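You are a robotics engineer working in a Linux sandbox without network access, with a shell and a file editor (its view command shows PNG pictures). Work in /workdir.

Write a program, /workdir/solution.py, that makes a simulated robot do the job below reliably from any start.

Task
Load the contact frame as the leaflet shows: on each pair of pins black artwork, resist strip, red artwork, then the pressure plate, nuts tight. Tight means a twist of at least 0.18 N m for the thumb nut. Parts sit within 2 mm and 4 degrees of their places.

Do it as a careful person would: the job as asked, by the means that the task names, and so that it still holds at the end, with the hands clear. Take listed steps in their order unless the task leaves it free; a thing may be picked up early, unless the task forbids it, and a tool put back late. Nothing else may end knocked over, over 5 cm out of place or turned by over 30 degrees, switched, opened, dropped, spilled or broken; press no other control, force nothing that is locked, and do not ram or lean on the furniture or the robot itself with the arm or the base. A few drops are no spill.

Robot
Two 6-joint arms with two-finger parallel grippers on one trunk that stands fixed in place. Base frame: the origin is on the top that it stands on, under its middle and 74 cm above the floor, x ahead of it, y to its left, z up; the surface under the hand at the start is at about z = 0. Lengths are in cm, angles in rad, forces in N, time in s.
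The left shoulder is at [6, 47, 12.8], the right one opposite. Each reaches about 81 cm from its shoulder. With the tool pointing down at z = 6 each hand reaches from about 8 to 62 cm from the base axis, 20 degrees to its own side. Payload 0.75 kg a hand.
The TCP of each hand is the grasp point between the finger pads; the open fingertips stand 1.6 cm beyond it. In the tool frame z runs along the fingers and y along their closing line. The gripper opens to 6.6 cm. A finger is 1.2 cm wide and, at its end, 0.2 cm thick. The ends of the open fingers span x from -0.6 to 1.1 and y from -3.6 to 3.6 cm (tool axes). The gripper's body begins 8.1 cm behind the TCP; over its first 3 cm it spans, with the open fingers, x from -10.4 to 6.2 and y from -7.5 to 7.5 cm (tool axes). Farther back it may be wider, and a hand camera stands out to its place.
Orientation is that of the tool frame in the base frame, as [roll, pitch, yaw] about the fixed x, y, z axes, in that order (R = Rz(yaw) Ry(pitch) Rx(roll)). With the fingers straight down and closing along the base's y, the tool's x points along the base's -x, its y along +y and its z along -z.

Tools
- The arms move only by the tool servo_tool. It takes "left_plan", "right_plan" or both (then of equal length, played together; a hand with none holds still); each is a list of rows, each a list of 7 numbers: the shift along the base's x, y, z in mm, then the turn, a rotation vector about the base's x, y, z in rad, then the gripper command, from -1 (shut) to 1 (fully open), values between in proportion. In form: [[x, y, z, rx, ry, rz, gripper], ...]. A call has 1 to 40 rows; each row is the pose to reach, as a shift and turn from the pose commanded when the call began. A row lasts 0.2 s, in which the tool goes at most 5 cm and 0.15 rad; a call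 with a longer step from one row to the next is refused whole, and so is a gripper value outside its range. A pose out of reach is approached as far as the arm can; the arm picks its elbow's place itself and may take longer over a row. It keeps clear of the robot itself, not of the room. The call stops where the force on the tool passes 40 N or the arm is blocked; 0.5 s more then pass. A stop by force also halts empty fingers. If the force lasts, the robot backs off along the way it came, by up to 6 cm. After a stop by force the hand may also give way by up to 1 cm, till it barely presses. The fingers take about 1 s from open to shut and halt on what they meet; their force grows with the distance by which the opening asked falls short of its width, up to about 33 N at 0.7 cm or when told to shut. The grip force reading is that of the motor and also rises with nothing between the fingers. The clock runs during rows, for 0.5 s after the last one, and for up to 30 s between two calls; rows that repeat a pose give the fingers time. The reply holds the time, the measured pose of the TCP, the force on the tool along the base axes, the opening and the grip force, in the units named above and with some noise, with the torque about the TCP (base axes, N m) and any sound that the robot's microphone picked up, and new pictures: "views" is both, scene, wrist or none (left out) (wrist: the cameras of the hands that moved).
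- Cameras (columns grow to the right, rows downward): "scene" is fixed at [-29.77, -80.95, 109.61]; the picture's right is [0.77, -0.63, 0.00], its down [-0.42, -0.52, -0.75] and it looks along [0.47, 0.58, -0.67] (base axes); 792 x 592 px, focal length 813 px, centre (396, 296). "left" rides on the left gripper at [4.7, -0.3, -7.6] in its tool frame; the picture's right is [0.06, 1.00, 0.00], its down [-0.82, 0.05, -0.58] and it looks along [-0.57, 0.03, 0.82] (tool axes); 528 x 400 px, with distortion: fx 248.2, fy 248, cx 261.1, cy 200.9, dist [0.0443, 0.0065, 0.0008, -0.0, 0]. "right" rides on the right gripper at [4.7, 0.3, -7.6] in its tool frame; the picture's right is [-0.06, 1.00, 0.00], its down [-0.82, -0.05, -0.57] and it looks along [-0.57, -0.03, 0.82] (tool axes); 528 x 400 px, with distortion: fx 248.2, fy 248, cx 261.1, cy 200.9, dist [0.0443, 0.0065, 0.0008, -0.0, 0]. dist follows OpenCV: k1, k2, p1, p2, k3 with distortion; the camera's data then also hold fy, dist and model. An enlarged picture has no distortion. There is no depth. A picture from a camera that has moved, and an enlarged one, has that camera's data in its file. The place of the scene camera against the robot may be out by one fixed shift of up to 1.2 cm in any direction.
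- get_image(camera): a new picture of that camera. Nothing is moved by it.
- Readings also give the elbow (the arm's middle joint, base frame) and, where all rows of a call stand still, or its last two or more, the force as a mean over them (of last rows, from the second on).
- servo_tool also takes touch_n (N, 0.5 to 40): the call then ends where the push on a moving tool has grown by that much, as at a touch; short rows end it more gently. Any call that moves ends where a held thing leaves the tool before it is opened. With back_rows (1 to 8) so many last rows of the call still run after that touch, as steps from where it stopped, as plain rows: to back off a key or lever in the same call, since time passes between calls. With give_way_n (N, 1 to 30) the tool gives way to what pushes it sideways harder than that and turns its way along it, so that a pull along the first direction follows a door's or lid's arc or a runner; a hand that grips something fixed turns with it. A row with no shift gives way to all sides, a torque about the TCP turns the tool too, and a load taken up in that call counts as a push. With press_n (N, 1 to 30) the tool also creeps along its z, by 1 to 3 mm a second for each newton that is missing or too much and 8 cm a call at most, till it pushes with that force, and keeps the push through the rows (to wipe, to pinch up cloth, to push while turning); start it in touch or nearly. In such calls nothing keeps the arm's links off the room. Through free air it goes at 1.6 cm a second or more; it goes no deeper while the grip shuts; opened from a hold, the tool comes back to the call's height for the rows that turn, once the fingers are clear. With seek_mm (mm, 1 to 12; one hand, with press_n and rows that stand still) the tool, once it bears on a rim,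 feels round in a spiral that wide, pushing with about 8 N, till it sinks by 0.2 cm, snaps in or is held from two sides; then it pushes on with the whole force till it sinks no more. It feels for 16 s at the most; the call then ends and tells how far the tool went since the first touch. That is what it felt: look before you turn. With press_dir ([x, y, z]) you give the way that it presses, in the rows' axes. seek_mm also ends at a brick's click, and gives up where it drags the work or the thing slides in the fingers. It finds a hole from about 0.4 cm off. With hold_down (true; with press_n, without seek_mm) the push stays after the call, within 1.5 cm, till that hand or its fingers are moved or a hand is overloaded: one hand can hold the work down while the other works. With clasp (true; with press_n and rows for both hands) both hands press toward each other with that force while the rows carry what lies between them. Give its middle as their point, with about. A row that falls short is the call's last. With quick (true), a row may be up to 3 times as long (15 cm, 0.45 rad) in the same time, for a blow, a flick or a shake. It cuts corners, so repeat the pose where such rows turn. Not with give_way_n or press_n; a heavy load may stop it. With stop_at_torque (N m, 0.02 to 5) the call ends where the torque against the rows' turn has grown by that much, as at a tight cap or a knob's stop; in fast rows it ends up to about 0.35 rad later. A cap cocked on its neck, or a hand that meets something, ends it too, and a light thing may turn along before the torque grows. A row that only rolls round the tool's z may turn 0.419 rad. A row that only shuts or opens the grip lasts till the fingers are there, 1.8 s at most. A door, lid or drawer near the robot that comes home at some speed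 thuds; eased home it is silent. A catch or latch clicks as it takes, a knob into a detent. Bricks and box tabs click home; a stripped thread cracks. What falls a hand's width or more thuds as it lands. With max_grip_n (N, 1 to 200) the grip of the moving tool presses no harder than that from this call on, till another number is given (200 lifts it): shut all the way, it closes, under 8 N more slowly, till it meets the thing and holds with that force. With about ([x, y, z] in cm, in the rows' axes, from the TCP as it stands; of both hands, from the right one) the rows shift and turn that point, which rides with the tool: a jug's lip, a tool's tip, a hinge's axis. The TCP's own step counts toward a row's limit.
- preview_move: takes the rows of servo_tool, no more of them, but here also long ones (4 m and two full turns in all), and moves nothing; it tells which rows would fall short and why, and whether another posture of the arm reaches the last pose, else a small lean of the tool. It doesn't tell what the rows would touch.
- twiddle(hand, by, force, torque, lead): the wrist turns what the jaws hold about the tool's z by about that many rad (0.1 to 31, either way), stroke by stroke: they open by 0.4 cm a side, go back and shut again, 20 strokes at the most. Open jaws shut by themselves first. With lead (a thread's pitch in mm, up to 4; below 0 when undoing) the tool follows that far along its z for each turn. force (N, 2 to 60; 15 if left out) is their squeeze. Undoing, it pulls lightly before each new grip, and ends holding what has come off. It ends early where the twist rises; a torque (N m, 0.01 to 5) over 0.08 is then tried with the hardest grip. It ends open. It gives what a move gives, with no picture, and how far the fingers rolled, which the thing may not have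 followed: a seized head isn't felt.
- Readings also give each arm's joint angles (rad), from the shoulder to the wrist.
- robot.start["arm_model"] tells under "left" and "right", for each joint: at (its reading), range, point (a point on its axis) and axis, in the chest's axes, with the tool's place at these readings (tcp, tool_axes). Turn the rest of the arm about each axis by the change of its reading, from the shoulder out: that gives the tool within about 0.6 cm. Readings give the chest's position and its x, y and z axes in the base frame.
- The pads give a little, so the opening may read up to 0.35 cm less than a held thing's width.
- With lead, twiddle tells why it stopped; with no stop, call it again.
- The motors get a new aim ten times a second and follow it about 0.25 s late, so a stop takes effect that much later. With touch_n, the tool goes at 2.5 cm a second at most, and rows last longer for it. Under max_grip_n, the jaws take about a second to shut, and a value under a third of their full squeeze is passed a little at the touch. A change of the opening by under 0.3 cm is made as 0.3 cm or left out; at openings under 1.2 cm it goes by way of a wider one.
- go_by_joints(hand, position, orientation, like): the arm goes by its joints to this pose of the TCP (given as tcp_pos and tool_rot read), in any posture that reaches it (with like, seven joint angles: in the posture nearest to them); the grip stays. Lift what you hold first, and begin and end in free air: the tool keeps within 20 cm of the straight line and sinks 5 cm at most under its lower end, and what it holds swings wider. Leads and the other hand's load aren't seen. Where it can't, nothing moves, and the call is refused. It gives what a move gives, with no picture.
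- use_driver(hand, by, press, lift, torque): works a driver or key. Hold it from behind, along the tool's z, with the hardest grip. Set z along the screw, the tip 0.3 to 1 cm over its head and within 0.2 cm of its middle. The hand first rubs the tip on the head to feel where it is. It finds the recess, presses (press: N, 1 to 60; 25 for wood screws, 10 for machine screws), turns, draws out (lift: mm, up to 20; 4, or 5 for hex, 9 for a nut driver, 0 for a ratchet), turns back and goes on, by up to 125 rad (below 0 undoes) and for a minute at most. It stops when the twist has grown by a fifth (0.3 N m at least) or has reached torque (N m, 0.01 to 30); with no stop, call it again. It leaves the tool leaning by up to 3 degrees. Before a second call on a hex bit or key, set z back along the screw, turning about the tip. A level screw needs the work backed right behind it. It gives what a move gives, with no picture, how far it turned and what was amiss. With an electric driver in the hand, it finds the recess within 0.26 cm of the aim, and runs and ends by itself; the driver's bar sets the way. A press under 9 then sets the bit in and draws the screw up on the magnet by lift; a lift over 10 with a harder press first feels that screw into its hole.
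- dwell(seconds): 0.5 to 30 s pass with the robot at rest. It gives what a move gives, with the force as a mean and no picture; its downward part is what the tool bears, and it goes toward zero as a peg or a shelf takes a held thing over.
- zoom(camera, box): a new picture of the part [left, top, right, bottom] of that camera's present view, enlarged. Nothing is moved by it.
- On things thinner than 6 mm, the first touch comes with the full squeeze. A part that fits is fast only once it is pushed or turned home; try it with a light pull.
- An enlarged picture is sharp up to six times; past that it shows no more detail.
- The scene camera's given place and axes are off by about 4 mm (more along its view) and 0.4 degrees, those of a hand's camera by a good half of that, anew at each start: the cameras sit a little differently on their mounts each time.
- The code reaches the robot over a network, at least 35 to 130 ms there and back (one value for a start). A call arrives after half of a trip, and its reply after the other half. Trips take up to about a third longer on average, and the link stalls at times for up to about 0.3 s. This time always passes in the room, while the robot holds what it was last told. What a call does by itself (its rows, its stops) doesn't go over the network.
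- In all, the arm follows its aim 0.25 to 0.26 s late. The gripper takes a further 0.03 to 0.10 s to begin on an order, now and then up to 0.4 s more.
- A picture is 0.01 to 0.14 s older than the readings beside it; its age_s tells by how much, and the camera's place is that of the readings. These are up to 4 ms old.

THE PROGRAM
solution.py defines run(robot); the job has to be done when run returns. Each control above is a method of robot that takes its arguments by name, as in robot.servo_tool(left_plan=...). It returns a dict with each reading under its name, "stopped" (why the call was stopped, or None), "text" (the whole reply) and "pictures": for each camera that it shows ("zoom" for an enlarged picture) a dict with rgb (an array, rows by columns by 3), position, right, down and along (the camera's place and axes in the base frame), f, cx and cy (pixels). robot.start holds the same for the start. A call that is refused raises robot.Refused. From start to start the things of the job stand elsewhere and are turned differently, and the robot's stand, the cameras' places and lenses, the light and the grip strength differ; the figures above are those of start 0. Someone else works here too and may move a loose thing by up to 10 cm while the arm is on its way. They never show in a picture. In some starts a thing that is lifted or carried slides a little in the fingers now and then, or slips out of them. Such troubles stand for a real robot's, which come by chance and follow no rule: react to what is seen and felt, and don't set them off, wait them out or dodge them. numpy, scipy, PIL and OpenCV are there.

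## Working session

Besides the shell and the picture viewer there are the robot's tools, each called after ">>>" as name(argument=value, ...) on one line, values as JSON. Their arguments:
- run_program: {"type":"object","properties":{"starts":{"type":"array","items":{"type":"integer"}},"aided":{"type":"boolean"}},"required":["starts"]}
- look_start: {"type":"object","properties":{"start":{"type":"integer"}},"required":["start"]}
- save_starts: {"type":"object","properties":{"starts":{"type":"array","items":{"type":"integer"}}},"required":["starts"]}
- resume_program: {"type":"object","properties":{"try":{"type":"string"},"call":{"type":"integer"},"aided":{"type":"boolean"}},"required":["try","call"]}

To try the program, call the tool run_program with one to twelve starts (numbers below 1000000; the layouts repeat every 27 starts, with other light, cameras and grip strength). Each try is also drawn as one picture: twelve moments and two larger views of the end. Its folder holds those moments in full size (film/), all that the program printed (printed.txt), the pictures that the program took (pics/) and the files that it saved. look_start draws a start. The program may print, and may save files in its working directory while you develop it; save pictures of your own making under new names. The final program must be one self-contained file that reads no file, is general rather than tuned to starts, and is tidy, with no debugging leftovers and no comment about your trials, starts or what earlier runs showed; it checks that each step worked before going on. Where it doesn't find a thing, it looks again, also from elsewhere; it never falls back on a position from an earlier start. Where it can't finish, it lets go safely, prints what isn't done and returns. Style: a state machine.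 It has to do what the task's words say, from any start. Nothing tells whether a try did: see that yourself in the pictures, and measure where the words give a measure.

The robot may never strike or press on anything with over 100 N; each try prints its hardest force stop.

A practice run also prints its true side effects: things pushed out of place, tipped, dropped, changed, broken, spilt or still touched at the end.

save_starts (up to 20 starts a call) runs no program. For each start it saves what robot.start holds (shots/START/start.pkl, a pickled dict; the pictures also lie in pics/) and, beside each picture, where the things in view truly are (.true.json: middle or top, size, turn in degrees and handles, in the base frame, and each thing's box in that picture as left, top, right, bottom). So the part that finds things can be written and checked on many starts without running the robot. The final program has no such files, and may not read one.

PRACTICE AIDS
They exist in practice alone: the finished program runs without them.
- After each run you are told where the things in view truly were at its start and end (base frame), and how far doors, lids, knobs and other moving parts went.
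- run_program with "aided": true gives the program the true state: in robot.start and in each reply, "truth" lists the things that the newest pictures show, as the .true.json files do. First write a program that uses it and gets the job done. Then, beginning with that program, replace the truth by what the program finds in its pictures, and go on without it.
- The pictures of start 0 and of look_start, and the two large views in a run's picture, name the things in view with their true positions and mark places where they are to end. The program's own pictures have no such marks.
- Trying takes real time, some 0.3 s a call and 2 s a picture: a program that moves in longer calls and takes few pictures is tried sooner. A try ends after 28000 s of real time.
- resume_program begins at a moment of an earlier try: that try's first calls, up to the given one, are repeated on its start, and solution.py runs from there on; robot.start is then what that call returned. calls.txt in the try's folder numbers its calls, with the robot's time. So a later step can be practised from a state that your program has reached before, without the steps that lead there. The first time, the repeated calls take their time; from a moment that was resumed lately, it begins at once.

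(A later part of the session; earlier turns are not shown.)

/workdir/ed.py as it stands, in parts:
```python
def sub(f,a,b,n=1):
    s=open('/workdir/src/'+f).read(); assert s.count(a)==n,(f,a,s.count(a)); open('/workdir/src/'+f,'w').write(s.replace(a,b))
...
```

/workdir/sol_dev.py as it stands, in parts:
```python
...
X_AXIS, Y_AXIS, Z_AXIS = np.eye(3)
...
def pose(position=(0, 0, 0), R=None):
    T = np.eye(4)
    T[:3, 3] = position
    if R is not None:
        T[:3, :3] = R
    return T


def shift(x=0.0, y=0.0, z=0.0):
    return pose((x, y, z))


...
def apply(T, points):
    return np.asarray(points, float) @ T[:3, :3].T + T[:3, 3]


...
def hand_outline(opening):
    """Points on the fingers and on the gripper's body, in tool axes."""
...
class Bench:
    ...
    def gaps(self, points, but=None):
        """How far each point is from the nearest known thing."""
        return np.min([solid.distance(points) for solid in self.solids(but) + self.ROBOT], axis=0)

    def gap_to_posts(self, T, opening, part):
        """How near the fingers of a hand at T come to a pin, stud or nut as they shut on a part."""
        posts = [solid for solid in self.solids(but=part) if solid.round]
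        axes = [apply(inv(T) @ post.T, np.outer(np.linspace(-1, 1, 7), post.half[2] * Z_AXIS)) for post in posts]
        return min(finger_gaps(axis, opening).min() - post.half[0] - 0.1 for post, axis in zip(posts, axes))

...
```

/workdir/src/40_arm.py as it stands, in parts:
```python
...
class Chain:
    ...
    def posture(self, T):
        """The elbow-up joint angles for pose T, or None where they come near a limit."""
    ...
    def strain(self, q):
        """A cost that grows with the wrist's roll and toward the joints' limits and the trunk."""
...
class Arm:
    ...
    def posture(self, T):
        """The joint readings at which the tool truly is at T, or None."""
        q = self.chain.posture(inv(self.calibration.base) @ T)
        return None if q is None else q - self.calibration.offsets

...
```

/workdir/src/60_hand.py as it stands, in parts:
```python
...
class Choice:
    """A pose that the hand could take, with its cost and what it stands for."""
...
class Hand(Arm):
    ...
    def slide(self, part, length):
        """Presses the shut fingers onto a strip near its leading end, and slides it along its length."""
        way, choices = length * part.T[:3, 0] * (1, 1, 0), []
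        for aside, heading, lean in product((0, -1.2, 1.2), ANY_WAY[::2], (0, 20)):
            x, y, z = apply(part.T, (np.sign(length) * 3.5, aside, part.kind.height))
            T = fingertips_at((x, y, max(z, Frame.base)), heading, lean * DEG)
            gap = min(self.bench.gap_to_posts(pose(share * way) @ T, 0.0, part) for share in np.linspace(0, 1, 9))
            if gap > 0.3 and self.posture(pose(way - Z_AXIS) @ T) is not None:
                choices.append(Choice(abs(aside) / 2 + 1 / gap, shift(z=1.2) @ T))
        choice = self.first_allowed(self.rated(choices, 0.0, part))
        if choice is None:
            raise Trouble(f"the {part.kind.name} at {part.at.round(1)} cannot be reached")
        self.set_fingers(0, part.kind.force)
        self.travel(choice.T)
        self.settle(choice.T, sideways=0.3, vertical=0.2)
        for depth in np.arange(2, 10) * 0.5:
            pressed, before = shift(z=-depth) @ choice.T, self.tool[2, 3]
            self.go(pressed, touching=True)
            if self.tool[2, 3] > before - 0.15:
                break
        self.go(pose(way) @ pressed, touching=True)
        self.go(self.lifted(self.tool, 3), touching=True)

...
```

View /workdir/runs/105_start203/film.png

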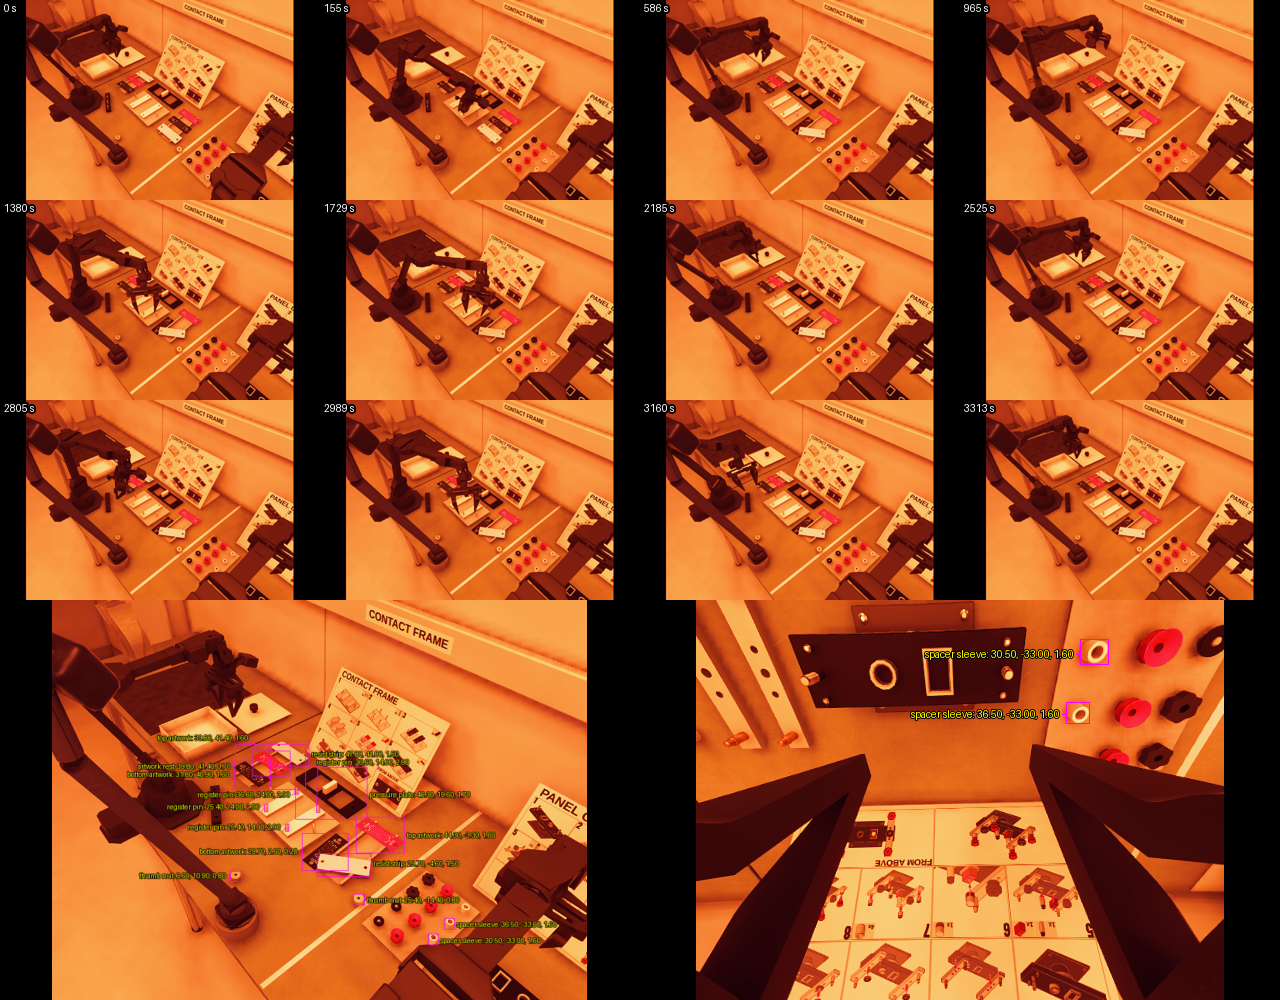

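```bash
cd /workdir && for s in 224 233; do echo == $s; grep -v "things *$" runs/105_start$s/log.txt | awk '/INJECTED/{f=1} f' | cut -c1-330 | grep -B8 -A8 "out of reach" | head -50; done; echo == 241; grep -v "things *$" runs/105_start241/log.txt | cut -c1-330 | grep -B8 -A3 "out of reach" | head -30
```

```text
== 224
[323]    first_allowed left n21 k0 cost0.4 tips[31.9  7.7 21.3] head-180 lean15
[326]    things resist strip(32.1,4.3,0.00|10)
[326] PICK t=356 left ('resist strip', (0, -5.0, 2.6999999999999997)) resist strip(32.1,4.3,0.00|10)
[326] SLIDE_OUT t=356 left ('resist strip', (0, -5.0, 2.6999999999999997)) resist strip(32.1,4.3,0.00|10)
[327]    first_allowed left n66 k0 cost0.3 tips[28.6  3.7  2.3] head-120 lean20
[328]    set_fingers (0, 15.0) -> 4.55 tips[32.04  7.76 21.92]
[328]    RISE [0.05 0.05 0.23] sides [ 1.19 -0.92 -0.85 -1.36  1.   -0.3 ] fric [ 3.4 18.1  7.3  2.9  4.4  2.6]
[330]    settle miss 0.06 0.11
[335] REPLY None ["left hand out of reach, approached as far as the arm can: row 3 (row 3: the arm would meet the robot's body; short by 1.1 cm and 0.0 rad)"]
[335] RECOVER t=370 left ('resist strip', (0, -5.0, 2.6999999999999997)) resist strip(32.1,4.3,0.00|10)
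[335] TROUBLE the left hand stopped: out of reach
[337]    set_fingers (1.5, None) -> 1.49 tips[22.34  2.3   1.04]
[338] REPLY None ["left hand out of reach, approached as far as the arm can: row 1 (row 1: the arm would meet the robot's body; short by 2.2 cm and 0.017 rad)"]
[338] RECOVER t=374 left ('resist strip', (0, -5.0, 2.6999999999999997)) resist strip(32.1,4.3,0.00|10)
[338] TROUBLE the left hand stopped: out of reach
[340] REPLY None ["left hand out of reach, approached as far as the arm can: row 1 (row 1: the arm would meet the robot's body; short by 2.6 cm and 0.035 rad)"]
[340] RECOVER t=376 left ('resist strip', (0, -5.0, 2.6999999999999997)) resist strip(32.1,4.3,0.00|10)
[340] TROUBLE the left hand stopped: out of reach
[342] FIND_PART t=379 left ('resist strip', (0, -5.0, 2.6999999999999997)) 
[343]    first_allowed left n15 k0 cost0.6 tips[32.1  4.8 21.3] head150 lean15
[347]    things resist strip(26.0,3.3,0.00|9)
[347] PICK t=386 left ('resist strip', (0, -5.0, 2.6999999999999997)) resist strip(26.0,3.3,0.00|9)
[348]    first_allowed left n2 k0 cost0.4 tips[24.   2.9  0. ] head9 lean20
[351]    fit d064 Strip s1.00 v1.00 d20 [-0.    0.02 -0.05] [-0.38 -0.6  -0.08]
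[354]    fit d065 Strip s0.99 v1.00 d13 [-0.01 -0.02 -0.01] [-0.07 -0.37  0.09]
[355]    settle miss 0.05 0.13
== 233
[265]    things black artwork(29.9,11.0,2.16|-0) black artwork(30.6,43.6,1.40|-88)
[265] PICK t=296 left ('black artwork', (0, -5.0, 2.4)) black artwork(29.9,11.0,2.16|-0)
[266]    first_allowed left n2 k0 cost5.4 tips[27.9 11.5  1.5] head166 lean15
[266] SLIDE_OUT t=296 left ('black artwork', (0, -5.0, 2.4)) black artwork(29.9,11.0,2.16|-0)
[267]    first_allowed left n43 k0 cost1.2 tips[26.4 10.9  3.6] head-120 lean20
[268]    set_fingers (0, 15.0) -> 4.3 tips[30.56 12.24 22.27]
[268]    RISE [ 0.05 -0.    0.23] sides [-0.76 -0.97 -0.66  1.01  0.72  0.81] fric [ 3.1 19.1  7.1  2.8  5.4  3.3]
[270]    settle miss 0.06 0.01
[273] REPLY None ["left hand out of reach, approached as far as the arm can: row 4 (row 4: the arm would meet the robot's body; short by 0.7 cm and 0.0 rad)"]
[273] RECOVER t=312 left ('black artwork', (0, -5.0, 2.4)) black artwork(29.9,11.0,2.16|-0)
[273] TROUBLE the left hand stopped: out of reach
[275] REPLY None ["left hand out of reach, approached as far as the arm can: row 1 (row 1: the arm would meet the robot's body; short by 0.4 cm and 0.017 rad)"]
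[275]    set_fingers RAISED the left hand stopped: out of reach
[275] RECOVER t=314 left ('black artwork', (0, -5.0, 2.4)) black artwork(29.9,11.0,2.16|-0)
[275] TROUBLE the left hand stopped: out of reach
[277] FIND_PART t=317 left ('black artwork', (0, -5.0, 2.4)) 
[278]    first_allowed left n26 k0 cost0.3 tips[29.7 11.2 21.9] head-150 lean15
[282]    things black artwork(20.1,8.5,0.00|-4)
[282] PICK t=322 left ('black artwork', (0, -5.0, 2.4)) black artwork(20.1,8.5,0.00|-4)
[283]    first_allowed left n2 k0 cost1.8 tips[18.1  8.6  0. ] head-4 lean30
[283] SLIDE_OUT t=322 left ('black artwork', (0, -5.0, 2.4)) black artwork(20.1,8.5,0.00|-4)
[284]    first_allowed left n48 k0 cost0.4 tips[16.6  8.7  2.3] head-30 lean20
[285]    set_fingers (0, 15.0) -> 4.62 tips[29.85 10.59 22.38]
== 241
[83]    preview left hand would fall short: row 9, 10, 11, 12 (row 9: the arm would meet the robot's body; short by 5.5 cm and 0.0 rad; another posture of the arm reaches the last pose)
[84]    preview left hand would fall short: row 9, 10, 11, 12 (row 9: the arm would meet the robot's body; short by 5.8 cm and 0.0 rad; another posture of the arm reaches the last pose)
[85]    preview left hand would fall short: row 10, 11, 12, 13 (row 10: the arm would meet the robot's body; short by 5.4 cm and 0.0 rad; another posture of the arm reaches the last pose)
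[86]    preview left hand would fall short: row 8, 9, 10, 11 (row 8: the arm would meet the robot's body; short by 6.0 cm and 0.0 rad; another posture of the arm reaches the last pose)
[87]    preview left hand would fall short: row 10, 11, 12, 13 (row 10: the arm would meet the robot's body; short by 6.1 cm and 0.017 rad; another posture of the arm reaches the last pose)
[88]    preview left hand would fall short: row 8, 9, 10, 11 (row 8: the arm would meet the robot's body; short by 5.9 cm and 0.0 rad; another posture of the arm reaches the last pose)
[89]    first_allowed left n61 k18 cost1.5 tips[13.4 36.1  2. ] head-65 lean22
[93]    fit d011 Pin s0.75 v1.00 d18 [-0.11 -0.02  0.01] [-0.    0.01  0.  ]
[94] REPLY None ["left hand out of reach, approached as far as the arm can: row 1 (row 1: the arm would meet the robot's body; short by 1.0 cm and 0.0 rad)"]
[94] RECOVER t=126 left ('register pin', (-5.6, -5.0, 1.2)) register pin(13.4,36.0,0.40|55)
[94] TROUBLE the left hand stopped: out of reach
[95] FIND_PART t=127 left ('register pin', (-5.6, -5.0, 1.2)) 
[96]    first_allowed left n26 k0 cost0.3 tips[13.2 35.8 22.6] head60 lean15
[99]    things pin holder(9.9,31.1,0.00|55)
```

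```bash
cd /workdir && grep -v preview runs/105_start241/log.txt | grep -v "things *$" | grep -v first_allowed | awk '/dropped at \[31. 30/{f=1} f' | cut -c1-170 | head -70
```

```text
[392] TROUBLE dropped at [31. 30. 10.]
[394]    set_fingers (2.01, None) -> 2.0 tips[29.56 28.54  9.84]
[394] FIND_PART t=414 left ('black artwork', (0, 5.0, 2.4)) 
[402]    things black artwork(30.4,12.5,1.40|-1)
[410]    things black artwork(30.4,12.8,1.40|0)
[418]    things black artwork(28.7,32.5,1.40|28)
[419] PICK t=460 left ('black artwork', (0, 5.0, 2.4)) black artwork(28.7,32.5,1.40|28)
[423]    fit d063 Strip s0.70 v0.85 d17 [-0.07  0.33 -0.68] [-0.82 -0.51 -0.21]
[426]    fit d064 Strip s0.84 v0.64 d10 [0.04 0.01 0.09] [ 0.58 -0.32  0.03]
[427]    settle miss 0.04 0.03
[435]    settle miss 0.21 0.42
[435]       go [ 0.2  -0.13  0.48] dq[  1.6 -16.   -1.1   1.3   0.4   7.7] lead[  4.   12.8   3.7  -3.8 -10.1  -2. ] q[0.25 0.18 2.12 0.29 1.14 0.57]
[435]       go [ 0.2  -0.13  0.47] dq[  1.3 -15.9  -0.9   1.7   0.2   8.2] lead[-0.8 20.3  4.1 -9.8 -7.8 -7. ] q[0.25 0.18 2.12 0.29 1.14 0.57]
[435]       go [ 0.19 -0.11  0.47] dq[  0.3 -15.7  -0.8   2.1   0.7   7.8] lead[ -0.6  26.6   4.5 -11.   -8.2 -10.3] q[0.25 0.18 2.12 0.29 1.14 0.57]
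[435]       go [ 0.19 -0.11  0.47] dq[  0.5 -15.7  -0.7   2.2   0.7   7.8] lead[  0.7  32.    4.7 -11.9 -10.3 -13.2] q[0.25 0.18 2.12 0.29 1.14 0.57]
[435]       go [ 0.2  -0.13  0.47] dq[ -1.1 -15.5  -0.5   5.7   0.5   6.1] lead[  2.3  36.7   4.8 -16.1 -10.4 -14.2] q[0.25 0.18 2.12 0.3  1.14 0.57]
[435]       go [ 0.14 -0.13  0.42] dq[  3.8 -14.3  -0.9  -1.4   0.8   4.4] lead[  2.6  40.1   1.  -11.2  -8.7 -14.5] q[0.25 0.18 2.12 0.29 1.14 0.56]
[435]       go [ 0.18 -0.16  0.42] dq[ -1.2 -12.   -2.3   7.2   2.8   4.5] lead[  0.8  42.3   6.4 -13.7 -12.8 -16. ] q[0.25 0.18 2.12 0.3  1.15 0.56]
[435]       go [ 0.14 -0.16  0.42] dq[  0.1 -11.6  -2.7   5.1   4.4   2.6] lead[  7.   45.6   8.1 -17.7 -15.9 -15.7] q[0.25 0.18 2.12 0.29 1.15 0.56]
[436]    set_fingers (0, 15.0) -> 4.89 tips[30.14 33.67  0.25]
[436]    RISE [-0.34  0.12 -0.62] sides [ 0.95  1.5   1.19 -2.26 -1.59 -1.49] fric [ 3.4 19.4  8.8  2.6  4.2  3.9]
[441]    fit d065 Strip s0.92 v0.51 d10 [0.21 0.05 0.6 ] [ 0.56 -0.97  0.96]
[441] PLACE t=485 left ('black artwork', (0, 5.0, 2.4)) 
[446]    fit d066 Strip s0.78 v0.51 d9 [-0.    0.    0.01] [-0.41 -0.21  0.01]
[446]    fit d067 Frame s0.76 v0.13 d20 [ 0.01 -0.01 -0.  ] [-0.    0.   -0.12]
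[449]    fit d068 Strip s0.94 v0.51 d9 [-0.01 -0.   -0.  ] [ 0.4   0.04 -0.01]
[449]    fit d069 Frame s0.92 v0.09 d15 [ 0.01 -0.04  0.06] [ 0.01  0.02 -0.06]
[450]    settle miss 0.05 0.08
[451]    dip 0.67 mark[[-5.7, 5.13, 4.2], [5.49, 5.13, 4.01]]
[453]    fit d070 Strip s0.97 v0.51 d9 [-0.  0. -0.] [-0.08 -0.05  0.  ]
[456]    set_fingers (6.2, None) -> 6.24 tips[32.17 22.99  2.46]
[457] CHECK t=500 left ('black artwork', (0, 5.0, 2.4)) 
[459]    fit d071 Strip s0.82 v0.75 d13 [ 0.51  0.02 -0.68] [-0.3  -0.29 -0.07]
[459]    sees_seated NO
[464]    fit d072 Strip s0.61 v0.99 d18 [ 0.01  0.03 -0.75] [ 0.23 -0.66  0.08]
[464]    sight RAISED the black artwork is not seen at [30.4 22.9  2.5]
[464]    sees_seated NO
[468]    fit d073 Strip s0.72 v0.96 d18 [ 0.56 -0.01 -0.74] [ 0.24 -1.09  0.07]
[468]    sees_seated NO
[472]    fit d074 Strip s0.63 v0.94 d18 [-0.05  0.05 -0.73] [-0.89 -0.66 -0.13]
[472]    sight RAISED the black artwork is not seen at [30.4 22.9  2.5]
[472]    sees_seated NO
[472] RECOVER t=518 left ('black artwork', (0, 5.0, 2.4)) 
[472] TROUBLE the black artwork is not in its place
[473] FIND_PART t=520 left ('black artwork', (0, 5.0, 2.4)) 
[477]    things black artwork(30.4,12.6,1.40|-0)
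[481]    things black artwork(30.4,12.7,1.40|0)
[485]    things black artwork(30.5,12.7,1.40|-1)
[489]    things black artwork(30.4,12.9,1.40|0)
[493]    things black artwork(29.7,12.7,1.40|-0)
[497]    things black artwork(31.1,12.8,1.40|0)
[498]    things black artwork(30.9,13.6,1.40|2)
[514]    things black artwork(30.3,13.4,1.40|-0)
[522]    things black artwork(30.9,13.4,1.40|0)
[523]    things black artwork(30.9,13.6,1.40|2)
[527]    things black artwork(30.4,12.7,1.40|-0) black artwork(12.2,30.4,1.04|46)
[531]    things black artwork(30.4,12.8,1.40|0)
[535]    things black artwork(30.4,12.8,1.40|0) black artwork(13.2,29.2,2.96|46)
[548]    things black artwork(30.0,12.9,1.40|-0)
[549]    things black artwork(30.9,13.6,1.40|2)
[553]    things black artwork(31.1,12.8,1.40|0)
[561]    things black artwork(30.9,12.5,1.40|-0)
[574]    things black artwork(30.9,13.6,1.40|3)
[600]    things black artwork(30.9,13.6,1.40|2)
[604]    things black artwork(30.4,13.4,1.40|0)
[616]    things black artwork(29.9,13.4,1.40|1)
[620]    things black artwork(30.8,13.5,1.40|-0)
[625] CHECK t=877 left ('black artwork', (0, 5.0, 2.4)) 
[627]    fit d075 Strip s0.00 v0.00 d34 [0. 0. 0.] [0. 0. 0.]
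[627]    sight RAISED the black artwork is not seen at [30.4 22.9  2.5]
```

```bash
cd /workdir && cat m.py | head -20; python3 m.py '105_start241' 'd065*,d070*,d071*,d072*,d073*,d074*' 3 1 && grep -v preview runs/105_start241/log.txt | grep -v "things" | grep -v first_allowed | awk '/^\[625\]/{f=1} f' | cut -c1-170 | head -70
```

```text
#!/usr/bin/env python3
# usage: m.py run_glob pattern [cols] [scale] [slice]
import sys,os; from dv import *
d=sorted(glob.glob('runs/'+sys.argv[1]))[-1]; fs=sorted(sum([glob.glob(d+'/'+p) for p in sys.argv[2].split(',')],[]))
if len(sys.argv)>5: fs=eval('fs['+sys.argv[5]+']')
if os.path.exists('v/a.png'): os.remove('v/a.png')
mont(fs,int(sys.argv[3]) if len(sys.argv)>3 else 3,scale=float(sys.argv[4]) if len(sys.argv)>4 else 1,labels=[os.path.basename(f)[:-4] for f in fs]); print(d,len(fs))
runs/105_start241 6
[625] CHECK t=877 left ('black artwork', (0, 5.0, 2.4)) 
[627]    fit d075 Strip s0.00 v0.00 d34 [0. 0. 0.] [0. 0. 0.]
[627]    sight RAISED the black artwork is not seen at [30.4 22.9  2.5]
[627]    sees_seated NO
[631]    fit d076 Strip s0.62 v0.98 d18 [-0.06  0.03 -0.72] [ 0.31 -1.31  0.06]
[631]    sight RAISED the black artwork is not seen at [30.4 22.9  2.5]
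[631]    sees_seated NO
[635]    fit d077 Strip s0.70 v0.97 d18 [ 0.53 -0.01 -0.73] [0.15 0.15 0.04]
[635]    sees_seated NO
[640]    fit d078 Strip s0.65 v0.92 d18 [-0.09  0.05 -0.72] [-0.9  -0.65 -0.08]
[640]    sight RAISED the black artwork is not seen at [30.4 22.9  2.5]
[640]    sees_seated NO
[640] RECOVER t=907 left ('black artwork', (0, 5.0, 2.4)) 
[640] TROUBLE the black artwork is not in its place
[641] FIND_PART t=909 left ('black artwork', (0, 5.0, 2.4)) 
[792] CHECK t=1253 left ('black artwork', (0, 5.0, 2.4)) 
[794]    fit d079 Strip s0.00 v0.00 d34 [0. 0. 0.] [0. 0. 0.]
[794]    sight RAISED the black artwork is not seen at [30.4 22.9  2.5]
[794]    sees_seated NO
[798]    fit d080 Strip s0.63 v0.99 d18 [-0.06  0.02 -0.73] [ 0.2  -1.28 -0.01]
[798]    sight RAISED the black artwork is not seen at [30.4 22.9  2.5]
[798]    sees_seated NO
[802]    fit d081 Strip s0.71 v0.95 d18 [ 0.6   0.01 -0.81] [-0.08 -0.92  0.06]
[802]    sees_seated NO
[806]    fit d082 Strip s0.67 v0.92 d18 [-0.09  0.05 -0.73] [-0.51 -0.64 -0.09]
[806]    sight RAISED the black artwork is not seen at [30.4 22.9  2.5]
[806]    sees_seated NO
[806] RECOVER t=1276 left ('black artwork', (0, 5.0, 2.4)) 
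[806] TROUBLE the black artwork is not in its place
[807] FIND_PART t=1278 left ('black artwork', (0, 5.0, 2.4)) 
[959] CHECK t=1606 left ('black artwork', (0, 5.0, 2.4)) 
[961]    fit d083 Strip s0.00 v0.00 d34 [0. 0. 0.] [0. 0. 0.]
[961]    sight RAISED the black artwork is not seen at [30.4 22.9  2.5]
[961]    sees_seated NO
[965]    fit d084 Strip s0.61 v0.98 d18 [ 0.    0.03 -0.75] [ 0.08 -1.02  0.06]
[965]    sight RAISED the black artwork is not seen at [30.4 22.9  2.5]
[965]    sees_seated NO
[969]    fit d085 Strip s0.64 v0.99 d18 [ 0.02 -0.01 -0.7 ] [0.03 0.16 0.  ]
[969]    sees_seated NO
[973]    fit d086 Strip s0.69 v1.00 d18 [ 0.53  0.04 -0.79] [-0.44 -0.69 -0.11]
[973]    sight RAISED the black artwork is not seen at [30.4 22.9  2.5]
[973]    sees_seated NO
[973] RECOVER t=1632 left ('black artwork', (0, 5.0, 2.4)) 
[973] TROUBLE the black artwork is not in its place
[974] FIND_PART t=1634 left ('black artwork', (0, 5.0, 2.4)) 
[1125] CHECK t=1973 left ('black artwork', (0, 5.0, 2.4)) 
[1127]    fit d087 Strip s0.71 v0.47 d40 [-0.01 -0.13 -0.29] [-1.18 -0.08 -0.85]
[1127] FIND_PART t=1978 left ('resist strip', (0, -5.0, 2.6999999999999997)) 
[1127] PICK t=1978 left ('resist strip', (0, -5.0, 2.6999999999999997)) resist strip(30.8,-10.7,1.40|-89)
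[1131]    fit d088 Strip s1.00 v0.82 d17 [ 0.   -0.04  0.05] [ 0.21 -0.14  0.29]
[1134]    fit d089 Strip s0.99 v0.62 d10 [-0.02  0.02  0.01] [-0.02 -0.11  0.01]
[1134]    settle miss 0.09 0.20
[1135]    settle miss 0.08 0.01
[1136]    set_fingers (0, 15.0) -> 4.97 tips[30.71 -8.63  0.94]
[1141]    fit d090 Strip s0.97 v0.51 d9 [ 0.06 -0.01  0.09] [ 0.03 -0.34  0.32]
[1141] PLACE t=1991 left ('resist strip', (0, -5.0, 2.6999999999999997)) 
[1146] INJECTED DROP resist strip [30.52 -5.23  9.59]
[1146] RECOVER t=1996 left ('resist strip', (0, -5.0, 2.6999999999999997)) 
[1146] TROUBLE dropped at [31. -5. 10.]
[1148]    set_fingers (1.8, None) -> 1.81 tips[31.19 -3.18  9.19]
[1148] FIND_PART t=1999 left ('resist strip', (0, -5.0, 2.6999999999999997)) 
[1152] PICK t=2002 left ('resist strip', (0, -5.0, 2.6999999999999997)) resist strip(30.5,-5.4,1.30|65)
[1156]    fit d091 Strip s1.00 v1.00 d17 [ 0.02  0.03 -0.09] [-1.84  1.4  -0.13]
[1159]    fit d092 Strip s1.00 v1.00 d11 [-0.04  0.    0.02] [ 0.06 -0.04 -0.01]
[1159]    settle miss 0.10 0.29
[1160]    settle miss 0.05 0.08
[1161]    set_fingers (0, 15.0) -> 4.97 tips[29.63 -7.23  0.83]
[1161]    RISE [-0.01  0.03 -0.22] sides [ 1.09  0.92  1.23  1.07 -1.47 -1.38] fric [ 2.9 18.8  8.9  2.5  3.5  3.9]
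[1166]    fit d093 Strip s0.99 v0.78 d9 [-0.04  0.02  0.2 ] [ 0.02 -0.17 -0.06]
[1166] PLACE t=2016 left ('resist strip', (0, -5.0, 2.6999999999999997)) 
```

View /workdir/v/a.png

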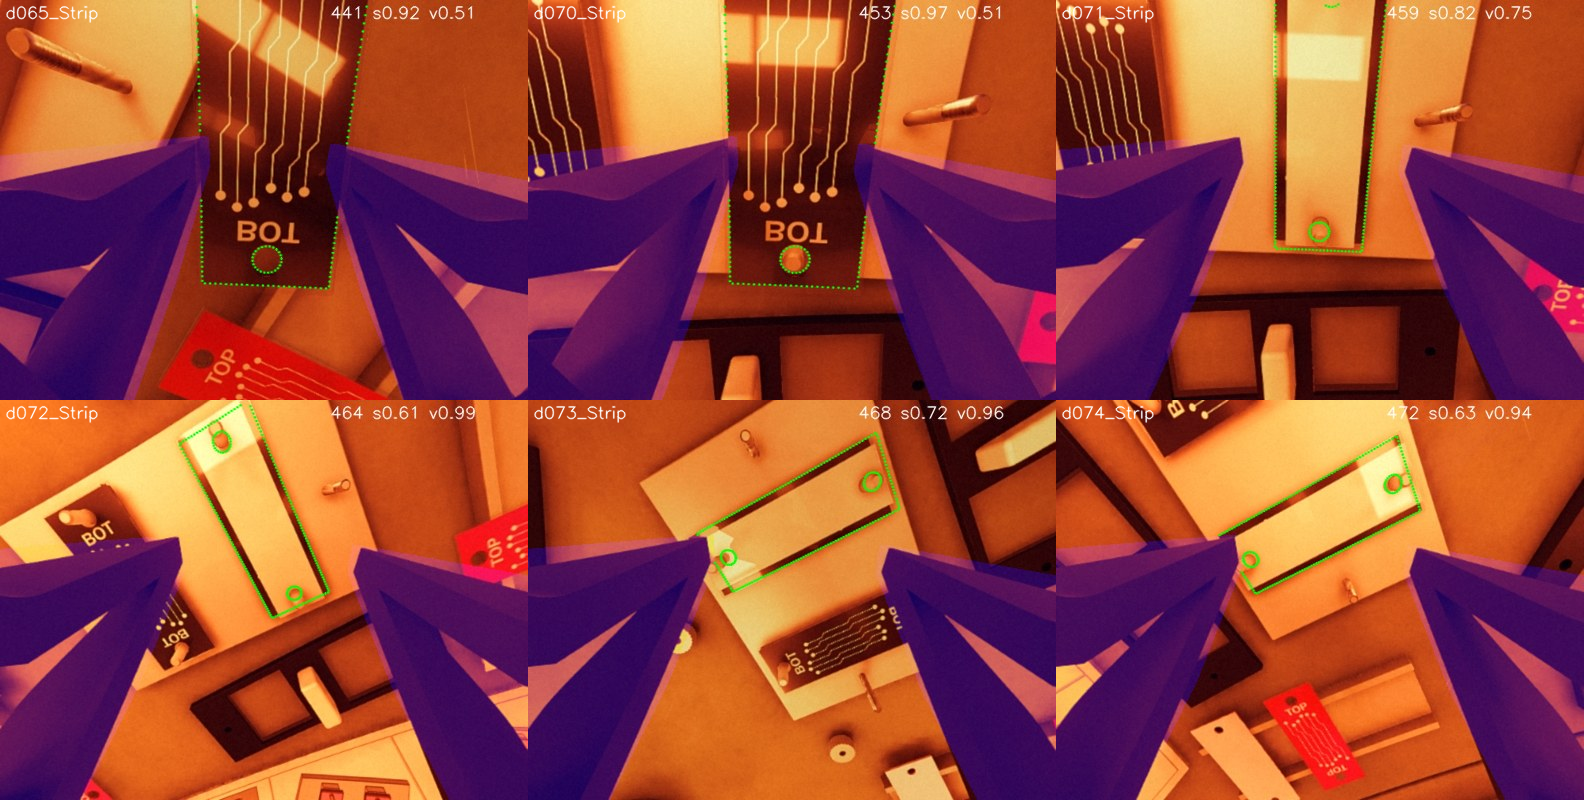

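```bash
cd /workdir && cat src/33_kinds.py && sed -n 448,462p runs/105_start241/calls.txt && cat > solution.py <<'E'
def run(robot):
    def show(r):
        print(r.get('t'), r.get('left_tcp_pos'), r.get('left_opening'), [(t['name'],t['centre']) for t in r.get('truth',[]) if 'bottom' in t['name']])
    show(robot.start)
    for k in range(4):
        r=robot.dwell(seconds=2); show(r)
        r=robot.get_image(camera='left'); show(r)
E
```

```text
# ---------------------------------------------------------------------------
# The kinds of thing, how each is found and taken, and where it goes on the frame
# ---------------------------------------------------------------------------

TWO_WAYS = (0.0, np.pi)
ANY_WAY = tuple(np.arange(24) * np.pi / 12)
FULL_OPENING = 6.6


@dataclass(eq=False)
class Kind:
    name: str
    shape: object
    size: float                 # from its middle to its farthest edge
    colour: tuple = None
    levels: tuple = ()          # heights above the bench at which its edges are sought
    swing: float = np.pi / 2    # how far it is turned either way in that search
    match: float = 0.5          # the least share of its edges that a find must match
    support: float = 0.78       # the least share that must be confirmed once it is fitted
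    rests: tuple = (0.0,)       # heights at which it may lie, the likeliest first
    play: tuple = (1, 1, 1, 0.06, 0.06, 0.3)    # how far off it may be at a first look
    height: float = 0.0
    marks: tuple = ((0, 0, 0),)     # the points that have to meet their holes, pins or studs
    turns: tuple = TWO_WAYS     # turns about its upright that leave it the same
    holds: tuple = ()           # ways to take it, best first: cm off its middle, degrees of lean
    tilts: tuple = (0,)         # degrees by which the hand may also lean sideways on it
    tips: float = 0.0           # height on the part to which the fingertips go
    width: float = 0.0          # what the fingers close on
    opening: float = FULL_OPENING
    force: float = 200.0

    @property
    def round(self):
        return self.turns is ANY_WAY


def strip_kind(name, colour, shape, support):
    return Kind(name, shape, 7.2, colour, levels=(1.0,), support=support, rests=(Berth.top, 0.0), height=shape.top,
                marks=tuple((x, 0, 0) for x in shape.holes), tips=-0.4, width=5.0, force=15.0,
                holds=((2, 20), (2, 30), (-2, 20), (-2, 30), (-5.2, 30), (-5.2, 36)), tilts=(0, -8, 8))


BLACK = strip_kind("black artwork", DARK, Strip(DARK, 0.3, (6.7, 2.45), 0.55), 0.78)
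RESIST = strip_kind("resist strip", BRIGHT, Strip(EITHER, 0.2, (6.75, 2.5), 0.45), 0.88)
RED_FILM = strip_kind("red artwork", RED, Strip(RED, 0.3, (6.7, 2.45), 0.55), 0.78)
STRIPS = (BLACK, RESIST, RED_FILM)
PIN = Kind("register pin", Pin(1.0), Pin.radius, BRIGHT, rests=(Holder.sockets[0][2],),
           play=(1, 1, 0.05, 0.005, 0.005, 0.001), height=Pin.length, turns=ANY_WAY,
           holds=((0, 12), (0, 22), (0, 0), (0, 32)), tips=1.6, width=0.8, opening=2.8)
PLATE = Kind("pressure plate", Plate(), 12.5, DARK, levels=(0.0, Plate.top), height=Plate.handle_top,
             marks=tuple((0, y, 0) for y in Frame.studs),
             holds=((0, 15), (0, 25), (0, 0)), tips=1.3, width=1.4, opening=4.0)
NUT = Kind("thumb nut", Nut(), Nut.radius, BRIGHT, levels=(Nut.top,), swing=0.0, match=0.72,
           play=(1, 1, 1, 0.02, 0.02, 0.001), height=Nut.top, turns=ANY_WAY,
           holds=((0.1, 0), (0.1, 15), (0.1, 28), (0.1, -20), (0.1, -35)),
           tips=0.5, width=2.55, opening=4.8, force=20.0)
FRAME = Kind("contact frame", Frame(), 14.4, BRIGHT, levels=(Frame.base, Frame.top), support=0.7)
HOLDER = Kind("pin holder", Holder(), 7.9, DARK, levels=(0.0, Holder.top), match=0.7)
LEAFLET = Kind("leaflet", Leaflet(), 21.0, BRIGHT, levels=(0.3,), swing=0.5, match=0.6, support=0.85,
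               play=(1, 3, 0.1, 0.01, 0.01, 0.3))
BERTH = Kind("strip rack", Berth(), 5.0)


@dataclass(eq=False)
class Thing:
    kind: Kind
    T: np.ndarray
    shape: object = None
    spread: float = 0.0     # how uncertain its place was when it was found

    def __post_init__(self):
        self.shape = self.shape or self.kind.shape

    @property
    def at(self):
        return self.T[:3, 3]

    @property
    def solids(self):
        return [solid.placed(self.T) for solid in self.shape.solids]

    def is_twin_of(self, other):
        return other.kind is self.kind and norm((other.at - self.at)[:2]) < 0.5 * self.kind.size + 1.5


@dataclass(eq=False)
class Seat:
    """A part's place in the frame's axes."""
    kind: Kind
    at: tuple
    entry: float    # how far above that place it first meets its hole, pins or studs
    let_go: float   # how far above that place the fingers open
    tried: bool = False     # whether a part has been let go over it
    filled: bool = False
    twist: float = 0.0  # what a nut on it has been felt to withstand, in N m

    def __post_init__(self):
        self.shape = Pin(self.entry) if self.kind is PIN else self.kind.shape


def seats_in_order():
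    pin_top, level = Frame.sockets[0][2] + Pin.length, Frame.top
    seats = [Seat(PIN, at, Frame.top - at[2], 0.15) for at in Frame.sockets]
    for kind in STRIPS:
        seats += [Seat(kind, (0, y, level), pin_top - level, 0.7) for y in Frame.beds]
        level += kind.height
    seats.append(Seat(PLATE, (0, 0, level), Frame.stud_top - level, 0.0))
    level += Plate.top
    return seats + [Seat(NUT, (0, y, level), Frame.stud_top - level, 0.6) for y in Frame.studs]
448 492.3 s dwell
449 492.4 s get_image
450 493.4 s servo_tool
451 494.8 s servo_tool
452 495.9 s dwell
453 496.0 s get_image
454 496.9 s servo_tool
455 497.8 s servo_tool
456 498.7 s servo_tool
457 499.5 s servo_tool
458 500.6 s dwell
459 500.8 s get_image
460 501.1 s preview_move
461 502.5 s servo_tool
462 504.3 s servo_tool
```

>>> resume_program(try="105_start241", call=456, aided=true)

```text
start 241: the program ran to its end; ended at 510 s after 8 calls; force stops 0; side effects: none; picture: runs/106_start241/film.png
truly, at the start (base frame, cm): register pin middle [14.0, 37.0, 2.1], turned 55.0 degrees; register pin middle [11.7, 33.7, 2.1], turned 55.0 degrees; register pin middle [9.4, 30.4, 2.1], turned 55.0 degrees; register pin middle [7.1, 27.2, 2.1], turned 55.0 degrees; bottom artwork middle [32.5, 42.5, 1.6], turned 0.0 degrees; resist strip middle [48.5, 42.5, 1.5], turned 0.0 degrees; top artwork middle [40.5, 42.5, 1.6], turned 0.0 degrees; bottom artwork middle [39.4, -9.5, 1.6], turned 1.0 degrees; resist strip middle [31.4, -9.7, 1.5], turned 1.0 degrees; top artwork middle [47.4, -9.3, 1.6], turned 1.0 degrees; pressure plate middle [46.6, 21.9, 1.7], turned -86.0 degrees; thumb nut middle [18.3, 19.9, 0.8], turned -27.0 degrees; thumb nut middle [25.8, 1.4,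 0.8], turned 79.0 degrees; leaflet middle [59.9, -51.0, 13.3], turned -90.0 degrees; spacer sleeve middle [42.5, -33.0, 1.6], turned 90.0 degrees; spacer sleeve middle [36.5, -33.0, 1.6], turned 90.0 degrees
truly, at the end (base frame, cm): register pin middle [25.4, 14.0, 2.9], turned 33.0 degrees; register pin middle [36.6, 14.0, 2.9], turned 74.0 degrees; register pin middle [25.4, 24.0, 2.9], turned 45.0 degrees; register pin middle [36.6, 24.0, 2.9], turned 12.0 degrees; bottom artwork middle [31.0, 24.0, 2.6], turned 90.0 degrees; resist strip middle [48.5, 42.5, 1.5], turned 0.0 degrees; top artwork middle [40.5, 42.6, 1.6], turned 0.0 degrees; bottom artwork middle [31.0, 14.0, 2.6], turned -90.0 degrees; resist strip middle [31.4, -9.6, 1.5], turned 1.0 degrees; top artwork middle [47.4, -9.2, 1.6], turned 1.0 degrees; pressure plate middle [46.6, 21.9, 1.7], turned -86.0 degrees; thumb nut middle [18.3, 19.9, 0.8], turned -27.0 degrees; thumb nut middle [25.8, 1.4, 0.8], turned 79.0 degrees; contact frame base middle [31.0, 19.0, 2.7], turned -90.0 degrees; artwork rest middle [40.5, 42.6, 0.7], turned -90.0 degrees; register pin holder middle [11.8, 30.9, 0.7], turned -133.0 degrees
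498.7 [33.72, 24.33, 4.37] 6.24 [('bottom artwork', [31.0, 24.0, 2.6]), ('bottom artwork', [31.0, 14.0, 2.6])]
501.3 [33.71, 24.34, 4.39] 6.24 [('bottom artwork', [31.0, 24.0, 2.6]), ('bottom artwork', [31.0, 14.0, 2.6])]
None None None [('bottom artwork', [31.0, 24.0, 2.6]), ('bottom artwork', [31.0, 14.0, 2.6])]
504.1 [33.71, 24.34, 4.41] 6.24 [('bottom artwork', [31.0, 24.0, 2.6]), ('bottom artwork', [31.0, 14.0, 2.6])]
None None None [('bottom artwork', [31.0, 24.0, 2.6]), ('bottom artwork', [31.0, 14.0, 2.6])]
506.9 [33.69, 24.34, 4.43] 6.24 [('bottom artwork', [31.0, 24.0, 2.6]), ('bottom artwork', [31.0, 14.0, 2.6])]
None None None [('bottom artwork', [31.0, 24.0, 2.6]), ('bottom artwork', [31.0, 14.0, 2.6])]
509.6 [33.69, 24.34, 4.45] 6.24 [('bottom artwork', [31.0, 24.0, 2.6]), ('bottom artwork', [31.0, 14.0, 2.6])]
None None None [('bottom artwork', [31.0, 24.0, 2.6]), ('bottom artwork', [31.0, 14.0, 2.6])]
```

>>> resume_program(try="105_start241", call=459, aided=true)

```text
start 241: the program ran to its end; ended at 512 s after 8 calls; force stops 0; side effects: none; picture: runs/107_start241/film.png
truly, at the start (base frame, cm): register pin middle [14.0, 37.0, 2.1], turned 55.0 degrees; register pin middle [11.7, 33.7, 2.1], turned 55.0 degrees; register pin middle [9.4, 30.4, 2.1], turned 55.0 degrees; register pin middle [7.1, 27.2, 2.1], turned 55.0 degrees; bottom artwork middle [32.5, 42.5, 1.6], turned 0.0 degrees; resist strip middle [48.5, 42.5, 1.5], turned 0.0 degrees; top artwork middle [40.5, 42.5, 1.6], turned 0.0 degrees; bottom artwork middle [39.4, -9.5, 1.6], turned 1.0 degrees; resist strip middle [31.4, -9.7, 1.5], turned 1.0 degrees; top artwork middle [47.4, -9.3, 1.6], turned 1.0 degrees; pressure plate middle [46.6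, 21.9, 1.7], turned -86.0 degrees; thumb nut middle [18.3, 19.9, 0.8], turned -27.0 degrees; thumb nut middle [25.8, 1.4, 0.8], turned 79.0 degrees; leaflet middle [59.9, -51.0, 13.3], turned -90.0 degrees; spacer sleeve middle [42.5, -33.0, 1.6], turned 90.0 degrees; spacer sleeve middle [36.5, -33.0, 1.6], turned 90.0 degrees
truly, at the end (base frame, cm): register pin middle [25.4, 14.0, 2.9], turned 33.0 degrees; register pin middle [36.6, 14.0, 2.9], turned 74.0 degrees; register pin middle [25.4, 24.0, 2.9], turned 45.0 degrees; register pin middle [36.6, 24.0, 2.9], turned 12.0 degrees; bottom artwork middle [31.0, 24.0, 2.6], turned 90.0 degrees; resist strip middle [48.5, 42.5, 1.5], turned 0.0 degrees; top artwork middle [40.5, 42.6, 1.6], turned 0.0 degrees; bottom artwork middle [31.0, 14.0, 2.6], turned -90.0 degrees; resist strip middle [31.4, -9.6, 1.5], turned 1.0 degrees; top artwork middle [47.4, -9.2, 1.6], turned 1.0 degrees; pressure plate middle [46.6, 21.9, 1.7], turned -86.0 degrees; thumb nut middle [18.3, 19.9, 0.8], turned -27.0 degrees; thumb nut middle [25.8, 1.4, 0.8], turned 79.0 degrees; contact frame base middle [31.0, 19.0, 2.7], turned -90.0 degrees; artwork rest middle [40.5, 42.6, 0.7], turned -90.0 degrees; register pin holder middle [11.8, 30.9, 0.7], turned -133.0 degrees
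500.8 [33.72, 24.39, 7.56] 6.24 [('bottom artwork', [31.0, 24.0, 2.6]), ('bottom artwork', [31.0, 14.0, 2.6])]
503.4 [33.79, 24.37, 7.65] 6.24 [('bottom artwork', [31.0, 24.0, 2.6]), ('bottom artwork', [31.0, 14.0, 2.6])]
None None None [('bottom artwork', [31.0, 24.0, 2.6]), ('bottom artwork', [31.0, 14.0, 2.6])]
506.1 [33.86, 24.31, 7.74] 6.24 [('bottom artwork', [31.0, 24.0, 2.6]), ('bottom artwork', [31.0, 14.0, 2.6])]
None None None [('bottom artwork', [31.0, 24.0, 2.6]), ('bottom artwork', [31.0, 14.0, 2.6])]
508.9 [33.88, 24.33, 7.82] 6.24 [('bottom artwork', [31.0, 24.0, 2.6]), ('bottom artwork', [31.0, 14.0, 2.6])]
None None None [('bottom artwork', [31.0, 24.0, 2.6]), ('bottom artwork', [31.0, 14.0, 2.6])]
511.7 [33.91, 24.31, 7.87] 6.24 [('bottom artwork', [31.0, 24.0, 2.6]), ('bottom artwork', [31.0, 14.0, 2.6])]
None None None [('bottom artwork', [31.0, 24.0, 2.6]), ('bottom artwork', [31.0, 14.0, 2.6])]
```

```bash
cd /workdir && ls runs/107_start241/pics | head; ls runs/105_start241/pics | grep -E "^0?45[0-9]" | head; python3 m.py '107_start241' 'pics/*left.png' 3 1 0:2
```

```text
502_left.json
502_left.png
504_left.json
504_left.png
506_left.json
506_left.png
508_left.json
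508_left.png
510_left.json
510_left.png
453_left.json
453_left.png
457_left.json
457_left.png
458_scene.json
458_scene.png
runs/107_start241 2
```

View /workdir/v/a.png

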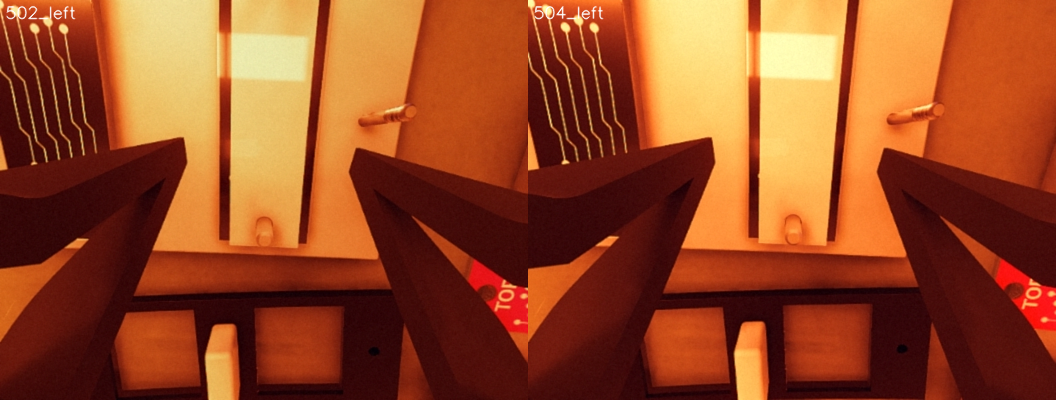

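```bash
cd /workdir && cat > /tmp/e.py <<'E'
from ed import *
sub('60_hand.py','''            gap = min(self.bench.gap_to_posts(pose(share * way) @ T, 0.0, part) for share in np.linspace(0, 1, 9))
            if gap > 0.3 and self.posture(pose(way - Z_AXIS) @ T) is not None:
                choices.append(Choice(abs(aside) / 2 + 1 / gap, shift(z=1.2) @ T))
''','''            path = [pose(share * way) @ T for share in np.linspace(0, 1, 9)]
            gap, end = min(bench.gap_to_posts(P, 0.0, part) for P in path), self.posture(shift(z=-1) @ path[-1])
            if gap > 0.3 and end is not None:
                room = bench.gaps(np.vstack([apply(P, hand_outline(0.0)[0]) for P in path]), but=bench.frame).min()
                cost = abs(aside) / 2 + 1 / gap + 0.5 / max(room, 0.2) + self.chain.strain(end)
                choices.append(Choice(cost, shift(z=1.2) @ T))
''')
sub('60_hand.py','''        way, choices = length * part.T[:3, 0] * (1, 1, 0), []
''','''        bench, way, choices = self.bench, length * part.T[:3, 0] * (1, 1, 0), []
''')
E
PYTHONPATH=.:$PYTHONPATH python3 /tmp/e.py; ./mk.sh devlib.py trace.py x_drop.py; grep -v preview runs/105_start238/log.txt | grep -v "things" | grep -E "TROUBLE|SLIDE|Frame|INJ" | awk '{ if ($0 ~ /fit d[0-9]+ Frame/) { gsub(/[][]/," "); x=$8+0; y=$9+0; if (x*x+y*y>0.04) print } else print }' | cut -c1-150
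```

```text
2239 solution.py
[319] INJECTED DROP black artwork [31.3  27.27 10.45]
[319] TROUBLE dropped at [31. 27. 10.]
[326] SLIDE_OUT t=349 left ('black artwork', (0, 5.0, 2.4)) black artwork(34.4,31.3,0.70|75)
[431] INJECTED DROP resist strip [33.17 27.5  10.52]
[431] TROUBLE dropped at [33. 27. 11.]
[438] SLIDE_OUT t=465 left ('resist strip', (0, 5.0, 2.6999999999999997)) resist strip(33.2,27.2,2.62|1)
[456] SLIDE_OUT t=494 left ('resist strip', (0, 5.0, 2.6999999999999997)) resist strip(26.0,27.3,2.61|-1)
[618] SLIDE_OUT t=840 left ('resist strip', (0, 5.0, 2.6999999999999997)) resist strip(30.7,27.1,2.67|-4)
[697] INJECTED DROP red artwork [53.75 -2.45  9.22]
[697] TROUBLE dropped at [54. -2.  9.]
[809] TROUBLE the red artwork is not seen at [40.6 44.   1.4]
```

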